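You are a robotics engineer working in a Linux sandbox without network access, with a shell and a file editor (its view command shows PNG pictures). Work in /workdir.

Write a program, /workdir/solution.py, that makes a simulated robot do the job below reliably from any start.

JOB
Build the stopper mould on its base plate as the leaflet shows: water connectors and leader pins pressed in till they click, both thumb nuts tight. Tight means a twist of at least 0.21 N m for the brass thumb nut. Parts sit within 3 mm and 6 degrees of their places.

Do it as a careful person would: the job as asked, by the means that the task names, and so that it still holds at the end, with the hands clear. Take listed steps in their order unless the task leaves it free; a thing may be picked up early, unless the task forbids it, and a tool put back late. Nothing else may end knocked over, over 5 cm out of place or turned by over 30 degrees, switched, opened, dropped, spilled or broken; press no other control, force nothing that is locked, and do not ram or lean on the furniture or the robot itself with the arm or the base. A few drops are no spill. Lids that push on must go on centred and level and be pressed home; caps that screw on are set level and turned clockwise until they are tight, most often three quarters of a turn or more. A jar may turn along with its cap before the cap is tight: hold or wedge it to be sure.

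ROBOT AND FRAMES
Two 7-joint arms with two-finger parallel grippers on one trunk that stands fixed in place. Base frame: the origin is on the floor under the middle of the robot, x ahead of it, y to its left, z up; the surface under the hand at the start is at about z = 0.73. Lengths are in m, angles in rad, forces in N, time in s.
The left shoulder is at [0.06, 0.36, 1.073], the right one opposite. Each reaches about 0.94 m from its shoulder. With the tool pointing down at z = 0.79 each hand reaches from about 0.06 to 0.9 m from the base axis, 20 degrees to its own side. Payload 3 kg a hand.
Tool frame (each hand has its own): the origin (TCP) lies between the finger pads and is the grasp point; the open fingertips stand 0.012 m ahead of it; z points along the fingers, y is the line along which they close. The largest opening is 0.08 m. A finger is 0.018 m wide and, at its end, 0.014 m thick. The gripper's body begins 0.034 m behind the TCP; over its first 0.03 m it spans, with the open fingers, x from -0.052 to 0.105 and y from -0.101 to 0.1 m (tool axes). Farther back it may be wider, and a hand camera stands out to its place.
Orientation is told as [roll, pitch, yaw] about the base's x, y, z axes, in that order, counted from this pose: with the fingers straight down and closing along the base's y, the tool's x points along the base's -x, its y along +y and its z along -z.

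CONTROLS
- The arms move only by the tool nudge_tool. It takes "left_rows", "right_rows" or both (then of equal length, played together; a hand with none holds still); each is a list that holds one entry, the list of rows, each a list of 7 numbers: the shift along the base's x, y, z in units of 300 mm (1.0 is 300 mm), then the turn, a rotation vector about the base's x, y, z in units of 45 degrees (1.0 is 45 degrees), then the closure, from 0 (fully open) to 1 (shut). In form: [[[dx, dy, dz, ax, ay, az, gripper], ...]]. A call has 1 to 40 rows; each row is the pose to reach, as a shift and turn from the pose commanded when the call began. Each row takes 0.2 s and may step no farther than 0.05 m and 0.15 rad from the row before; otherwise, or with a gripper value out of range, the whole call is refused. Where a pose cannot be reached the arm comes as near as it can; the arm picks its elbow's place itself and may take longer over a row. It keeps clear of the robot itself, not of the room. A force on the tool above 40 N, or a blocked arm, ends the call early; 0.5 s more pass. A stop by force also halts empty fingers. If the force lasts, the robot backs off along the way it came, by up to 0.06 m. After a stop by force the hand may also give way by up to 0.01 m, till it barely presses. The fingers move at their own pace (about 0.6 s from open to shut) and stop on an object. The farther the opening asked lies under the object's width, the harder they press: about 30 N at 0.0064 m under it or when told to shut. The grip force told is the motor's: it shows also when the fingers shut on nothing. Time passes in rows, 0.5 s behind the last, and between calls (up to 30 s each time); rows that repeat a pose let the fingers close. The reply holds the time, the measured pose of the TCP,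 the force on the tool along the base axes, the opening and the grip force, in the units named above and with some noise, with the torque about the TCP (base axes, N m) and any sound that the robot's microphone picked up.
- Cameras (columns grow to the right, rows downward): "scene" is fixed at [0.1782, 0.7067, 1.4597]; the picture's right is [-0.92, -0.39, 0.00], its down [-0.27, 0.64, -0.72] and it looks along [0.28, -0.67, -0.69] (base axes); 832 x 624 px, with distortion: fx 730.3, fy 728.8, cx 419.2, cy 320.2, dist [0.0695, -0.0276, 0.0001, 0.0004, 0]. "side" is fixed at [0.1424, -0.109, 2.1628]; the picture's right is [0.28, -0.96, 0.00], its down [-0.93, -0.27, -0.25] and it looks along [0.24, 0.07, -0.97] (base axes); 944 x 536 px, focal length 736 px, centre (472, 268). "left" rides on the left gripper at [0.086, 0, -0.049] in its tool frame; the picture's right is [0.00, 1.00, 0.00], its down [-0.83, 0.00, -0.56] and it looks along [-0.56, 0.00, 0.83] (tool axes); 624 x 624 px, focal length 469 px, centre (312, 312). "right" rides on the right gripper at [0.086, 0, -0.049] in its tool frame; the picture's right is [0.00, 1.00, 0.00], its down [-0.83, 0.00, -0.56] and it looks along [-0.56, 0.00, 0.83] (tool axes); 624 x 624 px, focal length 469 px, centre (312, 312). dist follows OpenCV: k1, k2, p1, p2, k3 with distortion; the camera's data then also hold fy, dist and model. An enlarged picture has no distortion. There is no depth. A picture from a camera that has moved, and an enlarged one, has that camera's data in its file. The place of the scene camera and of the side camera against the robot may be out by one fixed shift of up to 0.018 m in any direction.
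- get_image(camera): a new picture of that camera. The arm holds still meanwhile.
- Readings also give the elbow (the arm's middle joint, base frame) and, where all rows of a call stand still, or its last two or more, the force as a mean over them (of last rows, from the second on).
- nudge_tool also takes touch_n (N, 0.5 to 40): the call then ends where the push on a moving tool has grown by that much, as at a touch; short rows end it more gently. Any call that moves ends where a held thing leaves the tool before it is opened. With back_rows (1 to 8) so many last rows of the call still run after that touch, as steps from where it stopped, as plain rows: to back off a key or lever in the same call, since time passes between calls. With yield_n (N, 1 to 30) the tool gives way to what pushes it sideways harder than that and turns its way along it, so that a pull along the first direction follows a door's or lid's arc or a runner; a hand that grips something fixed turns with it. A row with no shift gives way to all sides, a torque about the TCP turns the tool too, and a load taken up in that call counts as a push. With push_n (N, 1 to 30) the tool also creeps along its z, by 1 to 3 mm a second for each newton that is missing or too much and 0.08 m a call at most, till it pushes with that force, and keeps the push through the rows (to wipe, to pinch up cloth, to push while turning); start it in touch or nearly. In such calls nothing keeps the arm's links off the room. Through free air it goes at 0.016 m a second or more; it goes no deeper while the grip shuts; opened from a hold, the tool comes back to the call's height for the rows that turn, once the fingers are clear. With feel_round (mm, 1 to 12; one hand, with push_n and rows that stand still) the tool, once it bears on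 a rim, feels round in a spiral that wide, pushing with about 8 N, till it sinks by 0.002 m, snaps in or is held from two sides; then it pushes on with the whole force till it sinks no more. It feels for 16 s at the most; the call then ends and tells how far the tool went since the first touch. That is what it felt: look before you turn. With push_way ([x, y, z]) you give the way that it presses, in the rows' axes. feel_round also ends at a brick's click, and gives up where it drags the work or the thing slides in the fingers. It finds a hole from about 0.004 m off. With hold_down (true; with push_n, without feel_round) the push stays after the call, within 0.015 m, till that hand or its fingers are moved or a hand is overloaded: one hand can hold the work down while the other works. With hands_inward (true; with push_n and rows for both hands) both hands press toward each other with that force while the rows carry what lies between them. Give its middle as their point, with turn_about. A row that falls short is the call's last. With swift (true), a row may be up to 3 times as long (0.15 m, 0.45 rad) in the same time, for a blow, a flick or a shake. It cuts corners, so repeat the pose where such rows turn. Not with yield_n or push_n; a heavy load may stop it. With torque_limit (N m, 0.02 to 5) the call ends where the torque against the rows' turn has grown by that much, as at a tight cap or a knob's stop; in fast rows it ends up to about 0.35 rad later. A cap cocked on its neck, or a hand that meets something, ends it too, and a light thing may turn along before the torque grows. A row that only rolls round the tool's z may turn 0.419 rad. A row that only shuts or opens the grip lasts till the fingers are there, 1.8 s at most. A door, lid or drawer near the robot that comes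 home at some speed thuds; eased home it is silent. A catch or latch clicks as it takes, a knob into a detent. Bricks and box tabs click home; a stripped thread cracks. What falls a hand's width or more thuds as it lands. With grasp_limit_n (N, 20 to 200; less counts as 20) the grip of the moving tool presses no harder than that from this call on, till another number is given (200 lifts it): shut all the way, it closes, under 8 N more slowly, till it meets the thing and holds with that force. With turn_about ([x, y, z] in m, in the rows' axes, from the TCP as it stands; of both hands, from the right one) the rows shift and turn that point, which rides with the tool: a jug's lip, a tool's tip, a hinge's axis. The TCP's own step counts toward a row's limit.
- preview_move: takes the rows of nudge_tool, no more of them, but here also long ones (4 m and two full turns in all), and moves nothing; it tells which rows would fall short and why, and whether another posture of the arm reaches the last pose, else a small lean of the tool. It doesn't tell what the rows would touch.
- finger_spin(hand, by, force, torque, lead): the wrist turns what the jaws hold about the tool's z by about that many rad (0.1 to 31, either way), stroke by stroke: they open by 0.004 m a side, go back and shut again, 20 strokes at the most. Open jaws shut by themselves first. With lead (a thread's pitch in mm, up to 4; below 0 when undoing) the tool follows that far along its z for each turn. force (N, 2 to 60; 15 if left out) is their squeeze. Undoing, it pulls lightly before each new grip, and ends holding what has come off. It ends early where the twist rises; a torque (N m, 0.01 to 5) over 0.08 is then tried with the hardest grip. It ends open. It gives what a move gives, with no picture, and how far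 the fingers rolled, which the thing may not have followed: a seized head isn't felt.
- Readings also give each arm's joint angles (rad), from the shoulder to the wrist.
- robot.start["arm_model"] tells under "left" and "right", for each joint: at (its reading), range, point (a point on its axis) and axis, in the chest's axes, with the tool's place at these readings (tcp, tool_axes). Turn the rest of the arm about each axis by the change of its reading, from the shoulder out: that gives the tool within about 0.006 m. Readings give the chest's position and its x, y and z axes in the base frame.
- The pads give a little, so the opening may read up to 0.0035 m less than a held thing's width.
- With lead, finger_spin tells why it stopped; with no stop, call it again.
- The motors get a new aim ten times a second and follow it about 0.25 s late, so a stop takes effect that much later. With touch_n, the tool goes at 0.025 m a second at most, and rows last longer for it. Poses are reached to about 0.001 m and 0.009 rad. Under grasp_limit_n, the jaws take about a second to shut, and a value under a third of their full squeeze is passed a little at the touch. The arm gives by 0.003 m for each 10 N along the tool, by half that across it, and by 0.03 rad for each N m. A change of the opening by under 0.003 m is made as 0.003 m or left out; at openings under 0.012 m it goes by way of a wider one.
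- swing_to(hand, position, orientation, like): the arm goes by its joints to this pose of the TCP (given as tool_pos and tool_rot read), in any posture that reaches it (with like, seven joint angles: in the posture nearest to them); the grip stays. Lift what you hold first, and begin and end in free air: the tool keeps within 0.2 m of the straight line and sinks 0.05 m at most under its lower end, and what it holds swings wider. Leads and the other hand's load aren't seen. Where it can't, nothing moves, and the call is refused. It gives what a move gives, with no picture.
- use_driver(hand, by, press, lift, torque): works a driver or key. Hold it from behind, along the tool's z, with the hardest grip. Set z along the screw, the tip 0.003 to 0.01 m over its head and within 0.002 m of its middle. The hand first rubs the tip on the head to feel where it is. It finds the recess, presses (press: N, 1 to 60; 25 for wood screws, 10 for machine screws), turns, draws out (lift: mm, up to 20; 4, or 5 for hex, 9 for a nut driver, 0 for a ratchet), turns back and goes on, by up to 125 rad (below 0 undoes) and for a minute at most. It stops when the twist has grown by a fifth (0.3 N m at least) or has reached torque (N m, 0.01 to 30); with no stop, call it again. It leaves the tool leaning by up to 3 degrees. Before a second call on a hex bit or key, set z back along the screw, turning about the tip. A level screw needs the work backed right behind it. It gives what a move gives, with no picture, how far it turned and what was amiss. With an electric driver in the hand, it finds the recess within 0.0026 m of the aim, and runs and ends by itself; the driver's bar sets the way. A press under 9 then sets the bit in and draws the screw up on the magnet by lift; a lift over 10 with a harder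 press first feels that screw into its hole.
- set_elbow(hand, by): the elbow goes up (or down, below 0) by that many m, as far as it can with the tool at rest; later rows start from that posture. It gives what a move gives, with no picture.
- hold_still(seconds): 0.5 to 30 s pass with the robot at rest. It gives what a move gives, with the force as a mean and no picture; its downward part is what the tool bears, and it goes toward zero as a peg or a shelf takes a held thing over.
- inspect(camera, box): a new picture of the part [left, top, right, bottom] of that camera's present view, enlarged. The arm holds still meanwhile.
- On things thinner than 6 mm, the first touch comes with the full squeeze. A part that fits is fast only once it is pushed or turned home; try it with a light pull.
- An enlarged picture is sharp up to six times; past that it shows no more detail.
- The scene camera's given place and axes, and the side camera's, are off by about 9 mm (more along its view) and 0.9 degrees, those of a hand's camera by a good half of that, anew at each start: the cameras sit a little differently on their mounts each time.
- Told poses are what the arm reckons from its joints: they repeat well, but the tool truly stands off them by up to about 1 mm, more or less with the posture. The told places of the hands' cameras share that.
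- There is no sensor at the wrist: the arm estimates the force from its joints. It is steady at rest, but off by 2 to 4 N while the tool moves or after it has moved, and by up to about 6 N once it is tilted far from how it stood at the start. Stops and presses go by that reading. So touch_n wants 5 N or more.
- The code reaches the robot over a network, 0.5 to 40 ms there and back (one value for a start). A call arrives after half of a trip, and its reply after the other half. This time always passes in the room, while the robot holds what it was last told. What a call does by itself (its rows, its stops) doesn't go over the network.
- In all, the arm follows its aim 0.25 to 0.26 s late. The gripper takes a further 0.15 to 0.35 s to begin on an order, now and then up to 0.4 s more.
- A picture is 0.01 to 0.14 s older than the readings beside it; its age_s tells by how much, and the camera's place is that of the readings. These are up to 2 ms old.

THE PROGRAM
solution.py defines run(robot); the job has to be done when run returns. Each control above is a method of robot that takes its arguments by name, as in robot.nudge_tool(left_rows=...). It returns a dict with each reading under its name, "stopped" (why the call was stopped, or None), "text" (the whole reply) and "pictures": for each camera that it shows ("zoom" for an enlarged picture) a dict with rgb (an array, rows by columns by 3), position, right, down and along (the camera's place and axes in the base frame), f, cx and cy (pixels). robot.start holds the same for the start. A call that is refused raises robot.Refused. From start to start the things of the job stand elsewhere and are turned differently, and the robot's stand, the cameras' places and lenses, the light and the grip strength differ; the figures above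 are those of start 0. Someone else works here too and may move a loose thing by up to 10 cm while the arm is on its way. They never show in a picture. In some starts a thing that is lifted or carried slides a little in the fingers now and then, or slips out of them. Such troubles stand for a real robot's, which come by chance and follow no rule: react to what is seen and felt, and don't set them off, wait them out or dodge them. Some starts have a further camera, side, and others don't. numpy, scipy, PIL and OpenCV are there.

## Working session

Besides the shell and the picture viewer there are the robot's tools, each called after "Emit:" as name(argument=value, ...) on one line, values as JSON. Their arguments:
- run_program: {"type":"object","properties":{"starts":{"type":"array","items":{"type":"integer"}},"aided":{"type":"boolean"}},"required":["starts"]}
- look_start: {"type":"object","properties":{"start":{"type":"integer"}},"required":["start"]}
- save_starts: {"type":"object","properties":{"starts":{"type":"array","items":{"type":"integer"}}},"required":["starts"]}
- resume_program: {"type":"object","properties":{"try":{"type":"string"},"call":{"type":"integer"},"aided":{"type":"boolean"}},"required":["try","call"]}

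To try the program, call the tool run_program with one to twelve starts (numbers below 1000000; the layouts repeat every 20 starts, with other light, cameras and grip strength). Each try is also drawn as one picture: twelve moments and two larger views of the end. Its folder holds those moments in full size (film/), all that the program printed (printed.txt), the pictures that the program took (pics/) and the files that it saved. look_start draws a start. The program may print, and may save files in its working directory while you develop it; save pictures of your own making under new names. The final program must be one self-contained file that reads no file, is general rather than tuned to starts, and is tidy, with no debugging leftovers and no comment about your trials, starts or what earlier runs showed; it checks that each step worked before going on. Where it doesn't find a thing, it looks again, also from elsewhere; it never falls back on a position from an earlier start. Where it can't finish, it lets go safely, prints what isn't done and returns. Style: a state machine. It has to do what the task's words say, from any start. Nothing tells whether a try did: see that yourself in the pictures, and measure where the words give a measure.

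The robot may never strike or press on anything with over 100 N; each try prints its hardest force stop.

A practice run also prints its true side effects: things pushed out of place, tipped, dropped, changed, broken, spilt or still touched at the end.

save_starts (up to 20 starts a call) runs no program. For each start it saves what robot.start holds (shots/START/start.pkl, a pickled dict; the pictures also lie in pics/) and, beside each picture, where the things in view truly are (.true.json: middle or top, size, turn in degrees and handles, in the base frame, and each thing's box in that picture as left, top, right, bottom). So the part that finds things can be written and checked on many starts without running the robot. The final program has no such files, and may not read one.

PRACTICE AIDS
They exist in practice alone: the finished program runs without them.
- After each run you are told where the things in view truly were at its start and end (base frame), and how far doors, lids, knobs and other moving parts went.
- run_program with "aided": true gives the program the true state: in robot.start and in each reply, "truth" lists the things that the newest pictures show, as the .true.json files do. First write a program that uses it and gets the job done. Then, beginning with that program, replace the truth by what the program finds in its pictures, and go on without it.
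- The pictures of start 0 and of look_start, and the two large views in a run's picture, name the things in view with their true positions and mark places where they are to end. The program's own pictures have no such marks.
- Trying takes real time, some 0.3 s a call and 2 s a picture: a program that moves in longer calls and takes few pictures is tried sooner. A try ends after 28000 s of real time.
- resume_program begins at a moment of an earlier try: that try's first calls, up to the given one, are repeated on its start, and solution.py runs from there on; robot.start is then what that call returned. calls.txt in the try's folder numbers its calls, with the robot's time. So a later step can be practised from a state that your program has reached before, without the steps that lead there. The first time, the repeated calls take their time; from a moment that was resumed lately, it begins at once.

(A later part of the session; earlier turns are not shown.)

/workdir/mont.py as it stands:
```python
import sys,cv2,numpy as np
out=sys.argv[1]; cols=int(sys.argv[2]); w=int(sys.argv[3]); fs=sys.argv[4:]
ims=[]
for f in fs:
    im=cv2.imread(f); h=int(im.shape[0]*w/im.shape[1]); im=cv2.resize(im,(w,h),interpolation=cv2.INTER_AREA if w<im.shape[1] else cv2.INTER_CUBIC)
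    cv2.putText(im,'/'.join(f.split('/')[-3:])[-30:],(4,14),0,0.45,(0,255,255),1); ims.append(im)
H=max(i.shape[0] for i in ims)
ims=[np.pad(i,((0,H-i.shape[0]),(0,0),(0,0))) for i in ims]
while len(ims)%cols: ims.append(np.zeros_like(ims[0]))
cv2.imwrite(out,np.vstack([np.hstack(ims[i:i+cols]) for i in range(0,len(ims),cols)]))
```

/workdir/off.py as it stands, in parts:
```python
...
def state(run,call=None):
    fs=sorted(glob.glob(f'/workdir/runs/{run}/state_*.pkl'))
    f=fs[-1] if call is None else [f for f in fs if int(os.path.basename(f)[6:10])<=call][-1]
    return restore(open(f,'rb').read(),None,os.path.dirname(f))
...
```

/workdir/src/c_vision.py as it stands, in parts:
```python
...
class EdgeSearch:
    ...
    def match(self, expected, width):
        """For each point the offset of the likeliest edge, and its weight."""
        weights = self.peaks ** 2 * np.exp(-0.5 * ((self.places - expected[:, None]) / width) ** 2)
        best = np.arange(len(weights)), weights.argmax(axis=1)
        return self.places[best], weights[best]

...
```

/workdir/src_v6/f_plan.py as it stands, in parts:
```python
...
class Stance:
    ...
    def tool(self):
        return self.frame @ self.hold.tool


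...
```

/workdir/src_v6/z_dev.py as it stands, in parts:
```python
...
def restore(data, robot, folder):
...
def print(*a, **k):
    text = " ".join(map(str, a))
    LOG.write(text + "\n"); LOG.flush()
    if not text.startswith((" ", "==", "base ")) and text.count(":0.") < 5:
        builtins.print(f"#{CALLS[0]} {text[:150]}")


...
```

```bash
cd /workdir && sed -n 300,576p src/g_build.py
```

```text
            hand.move(shift(z=LOOK_GAP - 0.01) @ tool)
            self.site.doubt(thing)
            hand.move(tool, stride=5 * MM, touch_n=8)
            hand.grip(0)
            if hand.width < 2 * MM and thing.score < SURE:
                self.site.phantoms.append(thing)
            self.check_grip(hand, stance.hold)
            self.held, self.rest = inverse(hand.tool) @ change @ stance.frame, change @ stance.frame
            if off_edge.any():
                hand.move(shift(z=off_edge[2]) @ tool)
                hand.move(shift(*off_edge) @ tool, stride=0.02)
            hand.move(shift(z=0.03) @ hand.aim, stride=5 * MM, touch_n=20)
        self.carrier = hand
        for tool in inward:
            hand.move(change @ tool, stride=0.02)
        self.check_grip(hand, stance.hold)
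        return self.set_aside if self.moving_aside else self.carry_over if thing.stands else self.hand_over

    def check_grip(self, hand, hold):
        """A part taken askew, to be moved aside, may straighten between the pads."""
        least = 4 * MM if self.moving_aside and self.thing.lies else hold.width - 4.5 * MM
        if not least < hand.width < hold.width + 2 * MM:
            raise Trouble(f"the {hand.side} hand does not hold the {self.thing.kind.name} as it should")

    @property
    def hang(self):
        """How far the held part may reach below the tool."""
        return np.linalg.norm(carry(self.held, self.thing.kind.shape.corners(0)) * [0.3, 0.3, 1], axis=1).max()

    def find_held(self, views, others=()):
        """Finds how the part sits in the fingers, and returns its pose."""
        tool, shape = self.carrier.tool, self.thing.kind.shape
        found = find_in_fingers(shape, tool @ self.held, tool, views, others)
        if found is None:
            raise Trouble(f"the {self.thing.kind.name} is not to be made out between the fingers")
        self.held = inverse(tool) @ found
        return found

    def release(self, hold):
        """Lets go and draws the fingers up."""
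        hand, self.carrier = self.carrier, None
        self.site.leads.clear()
        hand.grip(hand.width + 2 * hold.slack + MM)
        hand.move(shift(z=LOOK_GAP) @ hand.aim, stride=0.01)

    def set_aside(self):
        """Sets the part down on a free spot."""
        hand, thing = self.carrier, Thing(self.thing.kind, self.rest)
        stance = self.placing if self.moving_aside else self.planner.resting(
            thing, Hold(inverse(self.held), hand.width), hand)
        if stance is None:
            raise Trouble(f"there is no room to set the {thing.kind.name} down")
        self.travel(hand, stance.tool, stance.posture, self.hang)
        self.last_seen, self.over_place = stance.frame[:3, 3], False
        self.descend(hand, shift(z=0.04) @ stance.tool)
        hand.glide(stance.tool, stride=2 * MM, touch_n=6)
        self.check_grip(hand, stance.hold)
        self.release(stance.hold)
        self.site.things.append(Thing(thing.kind, stance.frame, SURE))
        return self.search

    def hand_over(self):
        """Passes a part that did not stand upright to the other hand, which takes it by its top."""
        giver, taker, hold = self.carrier, self.placing.hand, self.placing.hold
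        turn = meeting_turn(self.thing.kind, self.taking.hold, hold)
        if turn is None:
            return self.set_aside
        meeting = self.planner.meeting(giver, inverse(self.held), taker, turn @ hold.tool)
        self.travel(giver, meeting @ inverse(self.held), hang=self.hang)
        self.check_grip(giver, self.taking.hold)
        taker.opening = hold.opening + 4 * MM
        taker.swing(meeting @ turn @ hold.tool @ shift(z=-0.15))
        taker.move(taker.aim @ shift(z=0.1))
        frame = self.find_held([taker.look(), giver.look()]) @ turn
        if gap(inverse(self.held), self.taking.hold.tool)[1] > 15 * DEG:
            self.taking.hold = replace(self.taking.hold, tool=inverse(self.held))
            taker.move(taker.aim @ shift(z=-0.1))
            return self.hand_over
        taker.move(frame @ hold.tool @ shift(z=-0.035))
        taker.move(frame @ hold.tool, stride=4 * MM, touch_n=8)
        taker.grip(0)
        self.check_grip(taker, hold)
        self.carrier, self.held, self.rest = taker, inverse(taker.tool) @ frame, pose()
        giver.grip(self.taking.hold.opening + 4 * MM)
        giver.move(giver.aim @ shift(z=-0.12))
        self.check_grip(taker, hold)
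        return self.carry_over

    # ------------------------------------------------------------ states: putting a part in

    def hover(self, tool):
        """The pose above a placing one at which the part is a little over what guides it."""
        mouth = self.site.base[2, 3] + self.step.mouth * MM
        return shift(z=mouth + HOVER_GAP - (tool @ self.held)[2, 3]) @ tool

    def carry_over(self):
        """Brings the part over its place."""
        hand, stance = self.carrier, self.placing
        hover = self.hover(stance.tool)
        self.travel(hand, hover, stance.posture, self.hang + 0.03)
        self.over_place = True
        if not hand.glide(hover, stride=5 * MM, touch_n=8):
            hand.back_off(Z * 0.02)
        self.check_grip(hand, stance.hold)
        return self.insert

    def insert(self):
        """Lines the part up by sight and lowers it. After a miss it aims a little to one side."""
        site, step, hand, stance = self.site, self.step, self.carrier, self.placing
        view = hand.look()
        tall = [(shape, frame) for shape, frame in site.mould() if shape.height > 0.06]
        found = self.find_held([view], tall)
        if np.greater(gap(inverse(self.held), stance.hold.tool), (4 * MM, 4 * DEG)).any():
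            stance = self.planner.placings(step, Hold(inverse(self.held), stance.hold.width), site.cloud()).get(hand)
            if stance is None:
                return self.set_aside
            self.placing = stance
            if gap(stance.tool, hand.aim)[1] > 15 * DEG:
                return self.carry_over
        base = site.base if isinstance(step.kind.shape, Block) else site.base_in(view, step, found)
        aside = spin(Z, heading(hand.aim))[:3, :2] @ ASIDE_AIMS[self.misses % len(ASIDE_AIMS)] * MM
        goal = shift(*aside) @ base @ inverse(site.base) @ stance.frame @ inverse(self.held)
        hand.move(self.hover(goal), touch_n=10)
        hand.glide(shift(z=FREE_RUN_ENDS[step.finish] - MM) @ goal, stride=3 * MM, touch_n=10)
        self.check_grip(hand, stance.hold)
        self.left_to_go = hand.tool[2, 3] - goal[2, 3]
        print(f"    short {self.left_to_go * 1e3:.1f}")  # DEV
        if self.left_to_go < FREE_RUN_ENDS[step.finish] + 2 * MM:
            return self.press if step.finish == "press" else self.let_go
        self.misses += 1
        hand.move(self.hover(hand.aim), stride=5 * MM)
        if self.misses % len(ASIDE_AIMS) == 0:
            raise Trouble(f"the {step.kind.name} does not go in")
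        return self.insert

    def press(self):
        """Presses the part in till it clicks. The arm's give makes the force; its sideways give is made up for."""
        hand = self.carrier
        start, idle = hand.tool[:3, 3], hand.force[2]
        inward = unit((hand.arm.points[0] - start) * [1, 1, 0])
        for _ in range(10):
            stray = (hand.tool[:3, 3] - start) * [1, 1, 0]
            hand.glide(shift(*PRESS_STEP * (0.15 * inward - Z) - stray) @ hand.aim, stride=MM, pause=2)
            self.fast = self.fast or hand.heard("snap", "click")
            print(f"    press {(hand.tool[:3, 3] - start) * 1e3} F={hand.force}")  # DEV
            if hand.reply["stopped"] or hand.force[2] - idle > (10 if self.fast else PRESS_FORCE):
                break
        hand.ease()
        return self.let_go

    def let_go(self):
        self.release(self.placing.hold)
        return self.check

    def screw(self):
        """Runs the nut down its rod till it has taken the twist twice, with the fingertips just above the leader pins."""
        hand, shape = self.placing.hand, self.step.kind.shape
        home = carry(self.site.base @ self.step.place, Z * (shape.height + FINGERTIP - NUT_GRIP))

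        def above(height, like):
            return tool_down(home + Z * height, heading(like @ DOWNWARD))

        if np.linalg.norm((hand.aim[:3, 3] - home)[:2]) > 0.01:
            self.travel(hand, above(0, self.placing.tool), self.placing.posture)
        hand.opening = 2 * shape.half[0] + 3 * FINGER_ROOM
        hand.move(above(0.04, hand.aim))
        stops, twist = 0, max(TWIST - 0.02 * self.attempts, LEAST_TWIST)
        for _ in range(12):
            hand.move(above(self.left_to_go, hand.aim), stride=5 * MM, touch_n=8)
            angle = np.clip(2 * np.pi * self.left_to_go / PITCH + 2, 5, 16)
            squeeze = RUNNING_SQUEEZE if self.left_to_go and not stops else TIGHTENING_SQUEEZE
            rolled = hand.twirl(angle, squeeze, twist, PITCH)
            self.left_to_go = max(self.left_to_go - PITCH * rolled / (2 * np.pi), 0)
            stops += "twist" in (hand.reply["stopped"] or "")
            self.fast = stops == 2
            if self.fast:
                break
        else:
            raise Trouble("the thumb nut does not come tight")
        hand.move(shift(z=LOOK_GAP) @ hand.aim)
        return self.check

    def tap(self):
        """Presses down the high end of a plate that is cocked on its guides."""
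        stance, hand = self.placing, self.placing.hand
        above = shift(z=self.left_to_go + 0.03) @ stance.tool
        self.travel(hand, above, stance.posture)
        hand.opening = 0.0
        self.descend(hand, above)
        hand.glide(shift(z=-8 * MM) @ stance.tool, stride=4 * MM, touch_n=20)
        self.site.setbacks.append((hand, stance.tool))
        hand.back_off(Z * LOOK_GAP)
        return self.check

    def seating(self, highest):
        """The part at its place and its height above it, from another side too if the first look leaves doubt."""
        site, step, hand = self.site, self.step, self.placing.hand
        found, height = site.seating(step, hand.look())
        for yaw in (40, -40):
            if found.score < SURE or height > highest or not found.stands:
                self.rise(hand, site.level + CRUISE)
                target = carry(site.base @ step.place, Z * step.kind.shape.half)
                view = self.glance(hand, [looking_at(target, 0.26, yaw * DEG, lean * DEG) for lean in (-10, 5)])
                if view is not None:
                    found, height = max((found, height), site.seating(step, view), key=lambda option: option[0].score)
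        return found, height

    def check(self):
        """Sees whether the part sits at its place. One that is pressed must have clicked, a nut must have come tight."""
        site, step = self.site, self.step
        clicked, loose = step.finish == "press" and self.fast, step.finish != "lay" and not self.fast
        self.over_place = self.fast = False
        found, height = self.seating(SEATED + loose * FREE_RUN_ENDS[step.finish])
        self.last_seen = found.middle
        if found.score < PLAUSIBLE:
            raise Trouble(f"the {step.kind.name} is not at its place")
        if clicked or found.stands and height < SEATED and not loose:
            site.built.append(step)
            site.setbacks.clear()
            self.attempts = self.choices = self.misses = 0
            return self.choose
        started = step.finish == "screw" and height < SEATED + FREE_RUN_ENDS["screw"]
        self.attempts += not (started and loose)
        if self.attempts > ATTEMPTS:
            return self.finish
        self.left_to_go = max(height, 0)
        if started:
            self.over_place = True
            return self.screw
        cocked = isinstance(step.kind.shape, Block) and SEATED < height < (step.mouth - step.z - 6) * MM
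        if cocked and self.attempts <= ATTEMPTS / 2 and (stance := self.planner.tapping(found, step)):
            self.placing, self.over_place = stance, True
            return self.tap
        print(f"check: the {step.kind.name} " + (f"is not home, at {height / MM:.0f} mm" if found.stands else "is upside down"))
        site.things.append(Thing(step.kind, found.straightened().frame, found.score))
        return self.choose if step.finish == "press" else self.check_pins

    # ------------------------------------------------------------ states: trouble and the end

    def recover(self):
        """Frees the hands after a trouble, and goes on from what they then hold."""
        self.attempts += 1
        if self.attempts > ATTEMPTS:
            return self.finish
        if self.site is None:
            return self.locate_base
        if self.carrier is not None:
            self.carrier.grip(0)
            if self.carrier.width < 2 * MM:
                self.last_seen, self.carrier = self.carrier.tool[:3, 3], None
        for hand in self.hands:
            if hand is not self.carrier:
                hand.withdraw()
        if self.carrier is None:
            return self.check if self.over_place else self.check_pins
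        if self.moving_aside or self.attempts % 2 == 0:
            return self.set_aside
        return self.carry_over if self.carrier is self.placing.hand else self.hand_over

    def finish(self):
        """Puts down what is still held, takes the hands away and tells how far the job got."""
        if self.carrier is not None:
            with contextlib.suppress(Trouble, self.robot.Refused):
                self.set_aside()
        for hand in sorted(self.hands, key=lambda each: each.tool[2, 3]):
            with contextlib.suppress(Trouble, self.robot.Refused):
                if hand is self.carrier:
                    hand.withdraw()
                self.park(hand)
        undone = self.site.undone if self.site else STEPS
        print("Not done: " + ", ".join(step.kind.name for step in undone) if undone else "The mould is built.")
        return None


def run(robot):
    builder = Builder(robot)
    builder.run(builder.locate_base)
```

```bash
cd /workdir && sed -n 188,246p runs/034_start61/calls.txt | cut -c1-260
```

```text
188 267.4 s nudge_tool
189 270.9 s swing_to
190 274.0 s nudge_tool
191 275.3 s nudge_tool
192 277.4 s nudge_tool
193 278.9 s nudge_tool
194 282.0 s swing_to
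195 282.0 s get_image
196 284.0 s swing_to
197 285.5 s nudge_tool
198 287.8 s swing_to
199 287.8 s get_image
200 289.3 s swing_to
201 289.3 s get_image
202 292.6 s swing_to
203 296.4 s swing_to
204 302.1 s nudge_tool
205 302.2 s inspect
206 303.5 s nudge_tool
207 306.6 s nudge_tool
208 307.9 s nudge_tool
209 309.0 s nudge_tool
210 311.1 s nudge_tool
211 312.2 s nudge_tool
212 313.9 s nudge_tool
213 317.5 s swing_to
214 317.5 s get_image
215 319.7 s swing_to
216 321.2 s swing_to
217 321.2 s get_image
218 322.7 s swing_to
219 322.7 s get_image
220 327.0 s swing_to
221 327.0 s inspect
222 329.3 s swing_to
223 329.3 s inspect
224 332.8 s swing_to
225 332.8 s inspect
226 337.7 s swing_to
227 337.7 s inspect
228 340.8 s swing_to
229 340.8 s inspect
230 343.4 s swing_to
231 343.4 s inspect
232 346.8 s swing_to
233 351.5 s nudge_tool
234 352.4 s nudge_tool
235 354.3 s nudge_tool
236 356.6 s swing_to
237 358.3 s swing_to
238 358.3 s get_image
239 360.0 s swing_to
240 360.0 s get_image
241 361.5 s swing_to
242 361.5 s get_image
243 365.4 s swing_to
244 369.9 s nudge_tool
245 370.8 s nudge_tool
246 372.7 s nudge_tool
```

View /workdir/runs/034_start61/film.png

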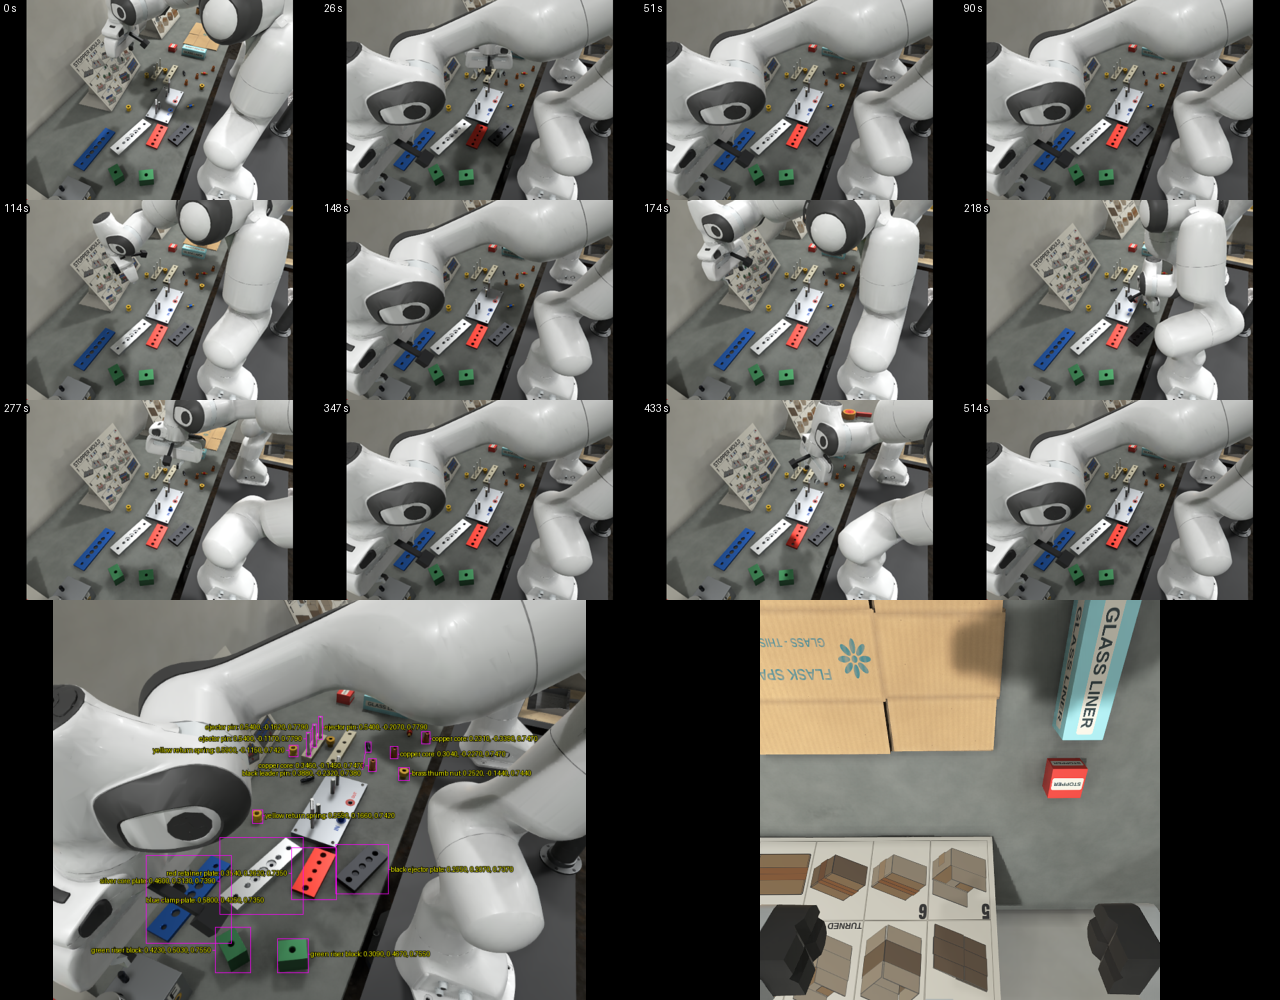

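```bash
cd /workdir && cat src/z_dev.py off.py; ls runs/034_start61 | head -80; grep -h "could not swing" runs/0{2[6-9],3}*/log.txt | sort | uniq -c
```

```text
# ---------------------------------------------------------------- development only
import pickle, time, io, base64
np.set_printoptions(precision=2, suppress=True, linewidth=170)
SHARED = {k.name: k for k in (*PARTS, PIN_RACK, LONG_RACK, BASE_PLATE)}
SHARED.update({f"step{i}": s for i, s in enumerate(STEPS)})
CALLS = [0]
REFS = {}


class Spy:
    def __init__(self, robot):
        self.robot, self.start, self.Refused = robot, robot.start, robot.Refused

    def __getattr__(self, name):
        def call(**kw):
            CALLS[0] += 1
            r = getattr(self.robot, name)(**kw)
            self.last = r
            extra = {k: v for k, v in r.items() if not k.startswith(("left_", "right_", "chest", "text", "pictures", "truth", "time_s", "stopped")) and "joints allow" not in k and "stops so far" not in k}
            opts = {k: v for k, v in kw.items() if k in ("touch_n", "push_n", "feel_round", "by", "torque", "torque_limit", "yield_n")}
            h = kw.get("hand") or ("left" if "left_rows" in kw else "right")
            if name not in ("get_image", "inspect") and (opts or extra or r.get("stopped") or abs(r[h + "_gripper_force"] - getattr(Spy, h, 0)) > 8):
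                print(f"    #{CALLS[0]} t={r['time_s']:.0f} {name} {h} {opts} z={r[h + '_tool_pos'][2]} F={r[h + '_force']} w={r[h + '_grip_width']} g={r[h + '_gripper_force']}", (r.get("stopped") or "").split("hand): ")[-1].replace("the force on the tool changed by as much as was asked", "TOUCH@").split("@")[0][:90], extra or "")
            if name not in ("get_image", "inspect"):
                setattr(Spy, h, r[h + "_gripper_force"])
            return r
        return call


class Saver(pickle.Pickler):
    def persistent_id(self, obj):
        if isinstance(obj, Spy):
            return "robot"
        if isinstance(obj, View):
            if id(obj) not in REFS:
                REFS[id(obj)] = len(REFS)
                with open(f"ref_{REFS[id(obj)]}.pkl", "wb") as f:
                    pickle.dump({k: v for k, v in obj.__dict__.items() if k not in ("heeded", "screens")}, f)
            return f"view:{REFS[id(obj)]}"
        if isinstance(obj, (Kind, Step)):
            return next(k for k, v in SHARED.items() if v is obj)
        if isinstance(obj, type) and obj.__name__ in globals() and obj.__module__ == Kind.__module__:
            return "class:" + obj.__name__
        return None


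def restore(data, robot, folder):
    class Loader(pickle.Unpickler):
        def persistent_load(self, key):
            if key.startswith("view:"):
                view = View.__new__(View)
                view.__dict__.update(pickle.load(open(f"{folder}/ref_{key[5:]}.pkl", "rb")), screens=[])
                if "image" in view.__dict__:
                    view.rgb, view.white = np.uint8(np.clip(view.__dict__.pop("image") / 1.1, 0, 255)), np.float32([1 / 1.1] * 3)
                view.heeded = np.full(view.rgb.shape[:2], 255, np.uint8)
                return view
            return robot if key == "robot" else globals()[key[6:]] if key.startswith("class:") else SHARED[key]
    return Loader(io.BytesIO(data)).load()


def checkpoint(builder, state):
    name = state.__name__
    built = len(builder.site.built) if builder.site else -1
    if name == "choose" or name == "take":
        print(f"== #{CALLS[0]} {name} {built} {builder.step.kind.name if built < len(STEPS) else ''}" + (f" {builder.taking.hand.side}>{builder.placing.hand.side} aside={builder.moving_aside}" if name == "take" else "")) if name == "take" else None
    else:
        print(f"  - #{CALLS[0]} {name}")
    for hand in builder.hands:
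        hand.reply = {k: v for k, v in hand.reply.items() if k not in ("pictures", "truth")}
    with open(f"state_{CALLS[0]:04d}_{name}.pkl", "wb") as f:
        Saver(f).dump(builder)
    if STOP_AT is not None and name == "choose" and built >= STOP_AT:
        raise StopIteration


def dev_view(tag, view, items, text, others=()):
    print(f"    #{CALLS[0]} {tag}: {text}")
    im = np.clip(view.image[..., ::-1], 0, 255).astype(np.uint8).copy()
    for shape, frame in items:
        for p in view.edges_of(shape, frame, others)[1]:
            cv2.circle(im, tuple(int(x * 16) for x in p), 10, (255, 0, 255), -1, cv2.LINE_AA, 4)
    cv2.imwrite(f"dev_{CALLS[0]:04d}_{tag}.jpg", im)


def dev_masks(views):
    if len(views) < 9:
        cv2.imwrite(f"dev_{CALLS[0]:04d}_masks.jpg", np.hstack([np.clip(v.image[..., ::-1] * (0.35 + 0.65 / 255 * v.heeded[..., None]), 0, 255) for v in views[:3]]).astype(np.uint8))


def dev_survey(builder, pairs):
    site = builder.site
    print("base", site.base[:3, 3] * 1e3, heading(site.base) / DEG, "clutter", len(site.clutter))
    print(*[f"{''.join(w[0] for w in t.kind.name.split())}:{t.score:.2f}" for t in site.things])
    im = np.zeros((700, 450, 3), np.uint8)
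    for pts, tint in ((site.clutter, (0.3, 0.6, 1)), (site.cloud()[len(site.clutter):], (1, 1, 0.5))):
        for p in pts[np.argsort(pts[:, 2])]:
            cv2.circle(im, (int((p[0] - site.base[0, 3] + 0.3) * 500), int(350 - (p[1] - site.base[1, 3]) * 500)), 2, [float(c * min(255, 60 + (p[2] - site.level) * 1200)) for c in tint], -1)
    cv2.imwrite("dev_map.jpg", im)


import builtins
LOG = open("log.txt", "w")


def print(*a, **k):
    text = " ".join(map(str, a))
    LOG.write(text + "\n"); LOG.flush()
    if not text.startswith((" ", "==", "base ")) and text.count(":0.") < 5:
        builtins.print(f"#{CALLS[0]} {text[:150]}")


def run(robot):
    spy = Spy(robot)
    try:
        if RESUME is None:
            builder = Builder(spy)
            builder.run(builder.locate_base)
        else:
            CALLS[0] = RESUME[1]
            builder = restore(base64.b64decode(RESUME[0]), spy, RESUME[3])
            builder.run(getattr(builder, RESUME[2]))
    except StopIteration:
        pass
import glob,pickle,time,sys,json,os
for f in ('a_geom','kin','b_shapes','c_vision','d_find','e_hand','f_plan','g_build','z_dev'):
    exec(compile(open(f'/workdir/src/{f}.py').read(),f,'exec'))
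del print
dev_masks=lambda v:None
def state(run,call=None):
    fs=sorted(glob.glob(f'/workdir/runs/{run}/state_*.pkl'))
    f=fs[-1] if call is None else [f for f in fs if int(os.path.basename(f)[6:10])<=call][-1]
    return restore(open(f,'rb').read(),None,os.path.dirname(f))
def getview(run,call,b,width=0.08,side=None):
    f=glob.glob(f'/workdir/runs/{run}/pics/{call:03d}_*.png')[0]; j=json.load(open(f[:-3]+'json')); j['rgb']=cv2.imread(f)[...,::-1]
    side=side or ('left' if 'left' in f else 'right'); h=[h for h in b.hands if h.side==side][0]
    v=View(j,h.mount,h.white); t=v.told@inverse(CAMERA); v.screens=[(FINGER,t@shift(0,s*(width/2+FINGER.half[1]+MM),-0.034)) for s in (1,-1)]; v.tool=t
    return v
def calls(run): return [int(os.path.basename(f).split('_')[0]) for f in sorted(glob.glob(f'/workdir/runs/{run}/pics/*.png'))]
def draw(v,items,scale=1,others=()):
    im=cv2.resize(np.clip(v.image[...,::-1],0,255).astype(np.uint8),None,fx=scale,fy=scale,interpolation=cv2.INTER_CUBIC)
    for shape,frame in items:
        for p in v.edges_of(shape,frame,others)[1]: cv2.circle(im,tuple(int(x*16) for x in (p+.5)*scale-.5),12,(255,0,255),-1,cv2.LINE_AA,4)
    return im
def picno(run,call):
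    cs=[int(l.split()[0]) for l in open(f'/workdir/runs/{run}/calls.txt') if l.split()[-1] in('get_image','inspect')]
    ps=[p for p in sorted(set(calls(run))) if p>0]
    return dict(zip(cs[::-1],ps[::-1]))[call]
def view_at(run,call,b,hand,width=0.08):
    return getview(run,picno(run,call),b,width,hand.side)
def ab(k): return ''.join(w[0] for w in k.name.split())
def topview(site,centre,half=0.16,px=480,tools=()):
    im=np.full((px,px,3),40,np.uint8); k=px/2/half
    def P(p): return np.c_[px/2-(p[:,1]-centre[1])*k,px/2-(p[:,0]-centre[0])*k]
    pts=site.cloud(); pts=pts[np.argsort(pts[:,2])]; cols=cv2.applyColorMap(np.uint8(np.clip((pts[:,2]-site.level)*1600,0,255))[:,None],cv2.COLORMAP_TURBO)[:,0]
    for p,c in zip(P(pts),cols): cv2.circle(im,tuple(int(v) for v in p),2,[int(x) for x in c],-1)
    for t in site.things: cv2.putText(im,ab(t.kind),tuple(int(v) for v in P(t.middle[None])[0]),0,0.45,(255,255,255),1)
    for tool,op in tools:
        for lo,hi in hand_boxes(op):
            c=np.array(list(itertools.product(*zip(lo,hi)))); cv2.polylines(im,[cv2.convexHull(P(carry(tool,c)).astype(np.int32))],True,(255,255,255),1)
    return im
def view_for(run,b,hand,call):
    """the picture taken from the hand's present pose"""
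    eye=(hand.tool@CAMERA)[:3,3]; best=None
    for f in glob.glob(f'/workdir/runs/{run}/pics/*_{hand.side}.json'):
        j=json.load(open(f)); d=np.linalg.norm(np.array(j['position'])-eye)
        if d<0.0015:
            n=int(os.path.basename(f).split('_')[0])
            if best is None or (round(d,4),n)<best[:2]: best=(round(d,4),n)
    return getview(run,best[1],b,hand.width,hand.side) if best else None
calls.txt
dev_0066_exam.jpg
dev_0070_exam.jpg
dev_0074_exam.jpg
dev_0081_exam.jpg
dev_0086_exam.jpg
dev_0091_exam.jpg
dev_0095_exam.jpg
dev_0099_exam.jpg
dev_0103_exam.jpg
dev_0107_exam.jpg
dev_0111_exam.jpg
dev_0154_exam.jpg
dev_0158_take.jpg
dev_0170_held.jpg
dev_0179_held.jpg
dev_0191_check.jpg
dev_0211_take.jpg
dev_0225_masks.jpg
dev_0231_exam.jpg
dev_0237_exam.jpg
dev_map.jpg
film
film.png
log.txt
pics
printed.txt
ref_0.pkl
ref_1.pkl
ref_2.pkl
ref_3.pkl
ref_4.pkl
ref_5.pkl
ref_6.pkl
ref_7.pkl
solution.py
state_0000_locate_base.pkl
state_0028_survey.pkl
state_0061_examine.pkl
state_0111_survey.pkl
state_0144_examine.pkl
state_0154_choose.pkl
state_0154_take.pkl
state_0164_hand_over.pkl
state_0175_carry_over.pkl
state_0178_insert.pkl
state_0181_press.pkl
state_0188_let_go.pkl
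state_0190_check.pkl
state_0191_choose.pkl
state_0191_take.pkl
state_0196_recover.pkl
state_0198_check_pins.pkl
state_0198_search.pkl
state_0207_choose.pkl
state_0207_examine.pkl
state_0207_take.pkl
state_0214_recover.pkl
state_0216_check_pins.pkl
state_0216_search.pkl
state_0225_examine.pkl
state_0237_choose.pkl
state_0237_take.pkl
state_0241_recover.pkl
state_0243_check_pins.pkl
state_0243_search.pkl
state_0250_choose.pkl
state_0250_examine.pkl
state_0250_take.pkl
state_0254_recover.pkl
state_0256_check_pins.pkl
state_0256_search.pkl
state_0263_choose.pkl
state_0263_examine.pkl
state_0263_take.pkl
state_0267_recover.pkl
state_0269_check_pins.pkl
state_0269_search.pkl
state_0276_choose.pkl
state_0276_examine.pkl
      1 hand_over: the left arm could not swing (it found no way there; nothing moved)
     13 take: the left arm could not swing (it found no way there; nothing moved)
      3 take: the right arm could not swing (it found no way there; nothing moved)
      1 the left arm could not swing (it found no way there; nothing moved)
      6 the right arm could not swing (it found no way there; nothing moved)
```

```bash
cd /workdir && cat > t.py <<'EOF'
exec(open('off.py').read())
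import re
for run in sorted(glob.glob('runs/0[23]*_start*')):
    r=os.path.basename(run)
    if not os.path.exists(run+'/log.txt') or int(r[:3])<27: continue
    L=open(run+'/log.txt').read().split('\n')
    last=None;seen=0
    for l in L:
        m=re.match(r'== #(\d+) take',l)
        if m: last=int(m[1])
        if l.startswith('take: ') and 'could not swing' in l and seen<3:
            seen+=1
            try: b=restore(open(f'{run}/state_{last:04d}_take.pkl','rb').read(),None,run)
            except Exception as e: print(r,'ERR',e); continue
            s=b.taking
            print(r,last,b.thing.kind.name,s.hand.side,'at',s.tool[:3,3],'z',s.tool[:3,2],'cost',round(s.cost,1),'\n    post',s.posture,'from',s.hand.joints,s.hand.tool[:3,3])
b=state('034_start61',191)
for h in b.hands: print(h.arm.low,h.arm.high,h.joints,h.arm.points)
EOF
python3 t.py
```

```text
027_start21 146 red connector left at [ 0.28 -0.28  0.74] z [-0.  0. -1.] cost 0.7 
    post [ 1.11  0.88  0.14  1.65 -0.19  0.63 -1.56] from [-0.43 -0.39 -0.2   2.4  -0.08  1.13 -0.58] [0.4  0.62 1.1 ]
029_start41 206 red connector left at [ 0.27 -0.28  0.74] z [ 0. -0. -1.] cost 0.7 
    post [ 1.12  0.88  0.14  1.65 -0.19  0.63 -1.56] from [-0.43 -0.39 -0.2   2.4  -0.08  1.13 -0.58] [0.4  0.62 1.1 ]
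029_start50 362 riser block right at [0.24 0.29 0.78] z [-0.1   0.24 -0.97] cost 0.9 
    post [ 1.08  0.76  0.22  1.85  0.06  0.34 -0.78] from [ 0.75  0.32  0.15  2.17 -0.09  0.66 -0.6 ] [0.41 0.08 0.89]
033_start1 205 red connector left at [ 0.27 -0.28  0.74] z [ 0. -0. -1.] cost 0.7 
    post [ 1.12  0.87  0.14  1.65 -0.19  0.63 -1.55] from [-0.43 -0.4  -0.2   2.4  -0.08  1.13 -0.59] [0.4  0.62 1.1 ]
034_start61 191 red connector left at [ 0.27 -0.28  0.74] z [ 0. -0. -1.] cost 0.7 
    post [ 1.12  0.88  0.14  1.64 -0.18  0.64 -1.55] from [-0.41 -0.4  -0.22  2.4  -0.09  1.13 -0.58] [0.4  0.62 1.1 ]
034_start61 237 red connector left at [ 0.29 -0.36  0.75] z [ 0.04 -0.26 -0.97] cost 2.0 
    post [ 1.11  1.02  0.18  1.46 -0.22  0.42 -3.18] from [-0.43 -0.39 -0.2   2.4  -0.08  1.13 -0.58] [0.4  0.62 1.1 ]
034_start61 250 red connector left at [ 0.29 -0.36  0.75] z [ 0.04 -0.26 -0.97] cost 6.5 
    post [ 1.11  1.02  0.18  1.46 -0.22  0.42 -3.18] from [-0.42 -0.39 -0.21  2.4  -0.09  1.13 -0.58] [0.4  0.62 1.1 ]
034_start70 327 riser block right at [0.24 0.29 0.78] z [-0.1   0.24 -0.97] cost 0.8 
    post [ 1.08  0.76  0.22  1.85  0.06  0.35 -0.79] from [ 0.77  0.33  0.13  2.16 -0.07  0.66 -0.62] [0.41 0.09 0.88]
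[-2.86 -1.73 -2.86  0.1  -2.86 -0.58 -3.65] [2.86 1.73 2.86 3.04 2.86 3.12 2.08] [-0.41 -0.4  -0.22  2.4  -0.09  1.13 -0.58] [[0.06 0.36 1.07]
 [0.06 0.36 1.07]
 [0.05 0.36 1.39]
 [0.13 0.33 1.39]
 [0.47 0.17 1.27]
 [0.47 0.17 1.27]
 [0.55 0.14 1.16]]
[-2.86 -1.73 -2.86  0.1  -2.86 -0.58 -3.65] [2.86 1.73 2.86 3.04 2.86 3.12 2.08] [ 0.8   0.35  0.19  2.27 -0.14  0.52 -0.13] [[ 0.06 -0.36  1.07]
 [ 0.06 -0.36  1.07]
 [ 0.05 -0.36  1.39]
 [ 0.13 -0.35  1.39]
 [ 0.49 -0.31  1.24]
 [ 0.49 -0.31  1.24]
 [ 0.57 -0.3   1.13]]
```

```bash
cd /workdir && python3 mont.py v/m1.png 3 500 runs/034_start61/dev_0111_exam.jpg runs/034_start61/dev_0211_take.jpg runs/034_start61/dev_0225_masks.jpg runs/034_start61/dev_0231_exam.jpg runs/034_start61/dev_0237_exam.jpg; ls runs/034_start61/film; sed -n 100,135p runs/034_start60/log.txt | cut -c1-200
```

```text
00_0s.png
01_26s.png
02_51s.png
03_90s.png
04_114s.png
05_148s.png
06_174s.png
07_218s.png
08_277s.png
09_347s.png
10_433s.png
11_514s.png
    short 8.7
  - #231 press
    press [ 0.1 -0.1 -2.6] F=[-1.  -0.7  5.8]
    press [-0.2 -0.2 -3.1] F=[1.  0.5 9.3]
    press [ 0.   0.  -4.1] F=[-0.8  0.  11.4]
    press [-0.1 -0.2 -4.7] F=[-0.2  1.  16. ]
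    #236 t=389 nudge_tool left {} z=0.7767 F=[-0.7, 0.8, 12.9] w=0.0077 g=30.3  {'heard': 'snap'}
    press [-0.4  0.  -8.7] F=[-0.7  0.8 12.9]
    press [-0.3  0.  -8.7] F=[-2.   2.3 17.5]
  - #238 let_go
    #239 t=393 nudge_tool left {} z=0.7766 F=[-0.8, 0.7, 1.3] w=0.0167 g=0.1  
  - #240 check
    #241 check: score 0.80 shift [-0.01  0.04  0.32] tilt 0.1 base [-0.33  0.02  0.23]
== #241 take 2 black ejector plate right>right aside=False
    #246 take: score 0.46 edges 0.89 moved [ 0.19 -0.87  0.  ] turn 0.0
    #248 t=409 nudge_tool right {'touch_n': 8} z=0.7466 F=[-2.5, 1.6, 0.1] w=0.0642 g=0.1  
    #249 t=411 nudge_tool right {} z=0.7469 F=[-1.8, 1.8, 0.7] w=0.0558 g=29.7  
    #250 t=412 nudge_tool right {'touch_n': 20} z=0.7761 F=[-0.9, 1.2, -1.6] w=0.0558 g=29.8  
  - #250 carry_over
    #253 t=423 nudge_tool right {'touch_n': 8} z=0.8271 F=[-1.6, 2.1, -2.4] w=0.0558 g=29.7  
  - #253 insert
    #254 held: near 0.75 far 0.76 [0.58 0.34] shift [ 0.22 -0.25 -0.39] turn 0.3
    #255 t=425 nudge_tool right {'touch_n': 10} z=0.8265 F=[-1.6, 2.4, -2.4] w=0.0558 g=30.2  
    #256 t=429 nudge_tool right {'touch_n': 10} z=0.7753 F=[-1.8, 0.8, -1.2] w=0.0558 g=29.4  
    short -1.2
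  - #256 let_go
    #257 t=430 nudge_tool right {} z=0.7755 F=[-1.7, 0.6, 1.3] w=0.0648 g=0.0  
  - #258 check
    #259 check: score 0.93 shift [-0.2  -0.12  0.12] tilt 0.3 base [ 0.27 -0.03  0.09]
== #259 take 3 ejector pin right>right aside=False
    #263 take: score 0.89 edges 0.89 moved [-0.13  0.58  0.  ] turn 0.0
    #265 t=443 nudge_tool right {'touch_n': 8} z=0.8155 F=[0.0, 1.6, 0.4] w=0.0158 g=0.0  
    #266 t=444 nudge_tool right {} z=0.8156 F=[0.1, 1.6, 0.7] w=0.0074 g=29.8  
    #267 t=446 nudge_tool right {'touch_n': 20} z=0.8457 F=[-0.5, 0.7, -0.5] w=0.0074 g=30.1  
  - #267 carry_over
    #270 t=459 nudge_tool right {'touch_n': 8} z=0.8549 F=[-0.5, 1.0, 1.5] w=0.0074 g=29.6  
```

View /workdir/v/m1.png

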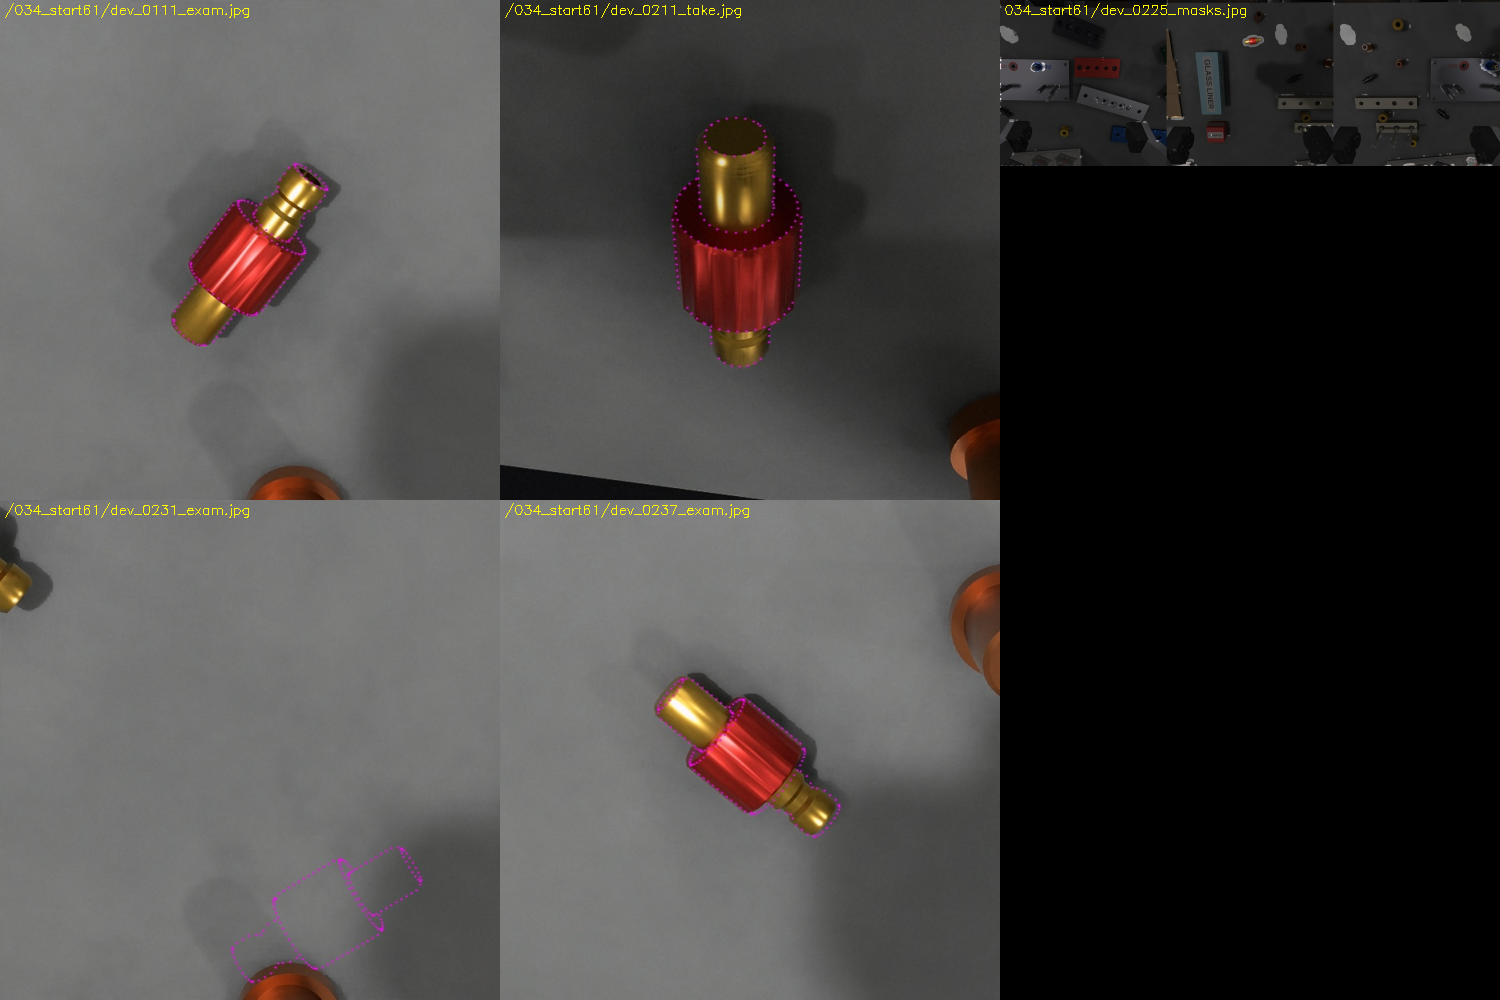

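```bash
cd /workdir && sed -n 40,100p runs/034_start60/log.txt | cut -c1-200
```

```text
set_aside: there is no room to set the blue connector down
  - #146 recover
  - #147 hand_over
    #154 held: near 0.55 far 0.74 [2.61 0.61] shift [ 0.54  0.74 -1.12] turn 0.3
    #156 t=244 nudge_tool right {'touch_n': 8} z=1.0184 F=[-0.5, -3.6, 1.2] w=0.0214 g=0.0  
    #157 t=245 nudge_tool right {} z=1.0185 F=[-1.0, -3.6, 1.7] w=0.0077 g=30.0  
    #158 t=246 nudge_tool left {} z=1.0085 F=[1.4, -0.2, -0.2] w=0.0295 g=0.0  
  - #159 carry_over
    #162 t=262 nudge_tool right {'touch_n': 8} z=0.8001 F=[-0.7, 0.2, 1.3] w=0.0077 g=29.9  
  - #162 insert
    #163 held: near 0.79 far 0.81 [1.33 0.95] shift [ 1.4  -0.07  0.39] turn 0.6
    #164 t=264 nudge_tool right {'touch_n': 10} z=0.8007 F=[-1.5, 0.1, 0.6] w=0.0077 g=30.6  
    #165 t=266 nudge_tool right {'touch_n': 10} z=0.7835 F=[-2.3, -1.5, 5.2] w=0.0077 g=29.9  
    short 8.0
  - #165 press
    press [ 0.2  0.3 -2.1] F=[-2.4 -1.2  5.6]
    press [-0.4 -0.3 -2.8] F=[-2.2  0.1  8.6]
    press [-0.3 -0.2 -3.8] F=[-3.  -0.3 11.7]
    press [ 0.2  0.2 -4.3] F=[-3.8 -0.6 14.2]
    #170 t=273 nudge_tool right {} z=0.7755 F=[-1.0, 0.7, 12.4] w=0.0077 g=29.7  {'heard': 'snap'}
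    press [-0.1  0.4 -8. ] F=[-1.   0.7 12.4]
    press [-0.1  0.3 -8. ] F=[-3.2  0.7 18.3]
  - #172 let_go
    #173 t=277 nudge_tool right {} z=0.7754 F=[-0.6, 0.5, 0.2] w=0.0167 g=0.1  
  - #174 check
    #175 check: score 0.94 shift [-0.   -0.04  0.5 ] tilt 0.7 base [ 0.06 -0.17  0.13]
== #175 take 1 red connector right>right aside=True
    #179 take: score 0.86 edges 0.85 moved [0.44 0.32 0.  ] turn 0.0
    #181 t=291 nudge_tool right {'touch_n': 8} z=0.7449 F=[-0.3, 0.9, 1.4] w=0.0496 g=0.0  
    #182 t=293 nudge_tool right {} z=0.7449 F=[-0.3, 0.9, 1.4] w=0.04 g=30.0  
    #183 t=295 nudge_tool right {'touch_n': 20} z=0.7751 F=[-1.3, 1.4, 0.9] w=0.04 g=29.6  
  - #183 set_aside
    #184 t=296 nudge_tool right {} z=0.9276 F=[-2.2, 1.2, 0.0] w=0.0 g=22.9 the held thing left the tool; the commanded pose is now the measured one {'heard': 'thud'}
set_aside: the right hand was held up (stopped in row 4 (right hand): the held thing left the tool; the commanded pose is now the measured one)
  - #184 recover
    #186 t=299 nudge_tool right {} z=0.9275 F=[-2.1, 1.2, -0.1] w=0.0081 g=0.1  
  - #187 check_pins
  - #187 search
  - #194 examine
    #200 exam: red connector lead 1.00 score 0.01 at [ 610.54 -147.14  737.59] rise -0.00 moved [-32.83  11.07  -0.01]
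    #206 exam: red connector lead 0.54 score 0.94 at [738.65 -52.1  749.3 ] rise -1.00 moved [-0.08  0.09  0.  ]
base [559.93   9.6  744.8 ] 90.00803011718732 clutter 11382
rb:0.95 rb:0.92 bcp:0.88 lr:0.86 rrp:0.83 bep:0.83 pr:0.83 scp:0.81 ep:0.82 ep:0.80 ep:0.77 rs:0.96 tn:0.96 tn:0.95 cc:0.92 rs:0.96 cc:0.92 cc:0.92 lp:0.81 lp:0.76 rc:0.94
== #206 take 1 red connector right>left aside=False
    #209 t=338 nudge_tool right {'touch_n': 10} z=0.8414 F=[-1.0, 2.7, 0.6] w=0.0381 g=0.0  
    #210 take: score 0.89 edges 0.89 moved [-0.32 -0.06  0.  ] turn 0.0
    #212 t=342 nudge_tool right {'touch_n': 8} z=0.7717 F=[0.9, 0.6, 0.9] w=0.018 g=0.1  
    #213 t=343 nudge_tool right {} z=0.7719 F=[0.7, 1.0, 2.8] w=0.009 g=30.2  
    #214 t=345 nudge_tool right {'touch_n': 20} z=0.8011 F=[0.8, 1.2, 0.6] w=0.009 g=30.2  
  - #214 hand_over
    #220 held: near 0.63 far 0.65 [2.12 0.3 ] shift [-0.07 -0.36 -1.71] turn 0.3
    #222 t=360 nudge_tool left {'touch_n': 8} z=1.0199 F=[-1.0, 0.6, -0.3] w=0.0205 g=0.0  
    #223 t=362 nudge_tool left {} z=1.0204 F=[1.0, 0.4, 1.8] w=0.0074 g=29.9  
    #224 t=363 nudge_tool right {} z=1.0208 F=[-1.1, -4.1, 0.7] w=0.022 g=0.0  
  - #225 carry_over
    #228 t=378 nudge_tool left {'touch_n': 8} z=0.8015 F=[0.8, 0.5, -0.2] w=0.0077 g=29.6  
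  - #228 insert
    #229 held: near 0.80 far 0.80 [1.16 0.25] shift [-0.22 -0.11  0.86] turn 0.3
    #230 t=380 nudge_tool left {'touch_n': 10} z=0.8023 F=[0.0, 0.7, -0.1] w=0.0077 g=30.2  
    #231 t=382 nudge_tool left {'touch_n': 10} z=0.7854 F=[-1.8, 2.5, 6.0] w=0.0077 g=29.7  
    short 8.7
```

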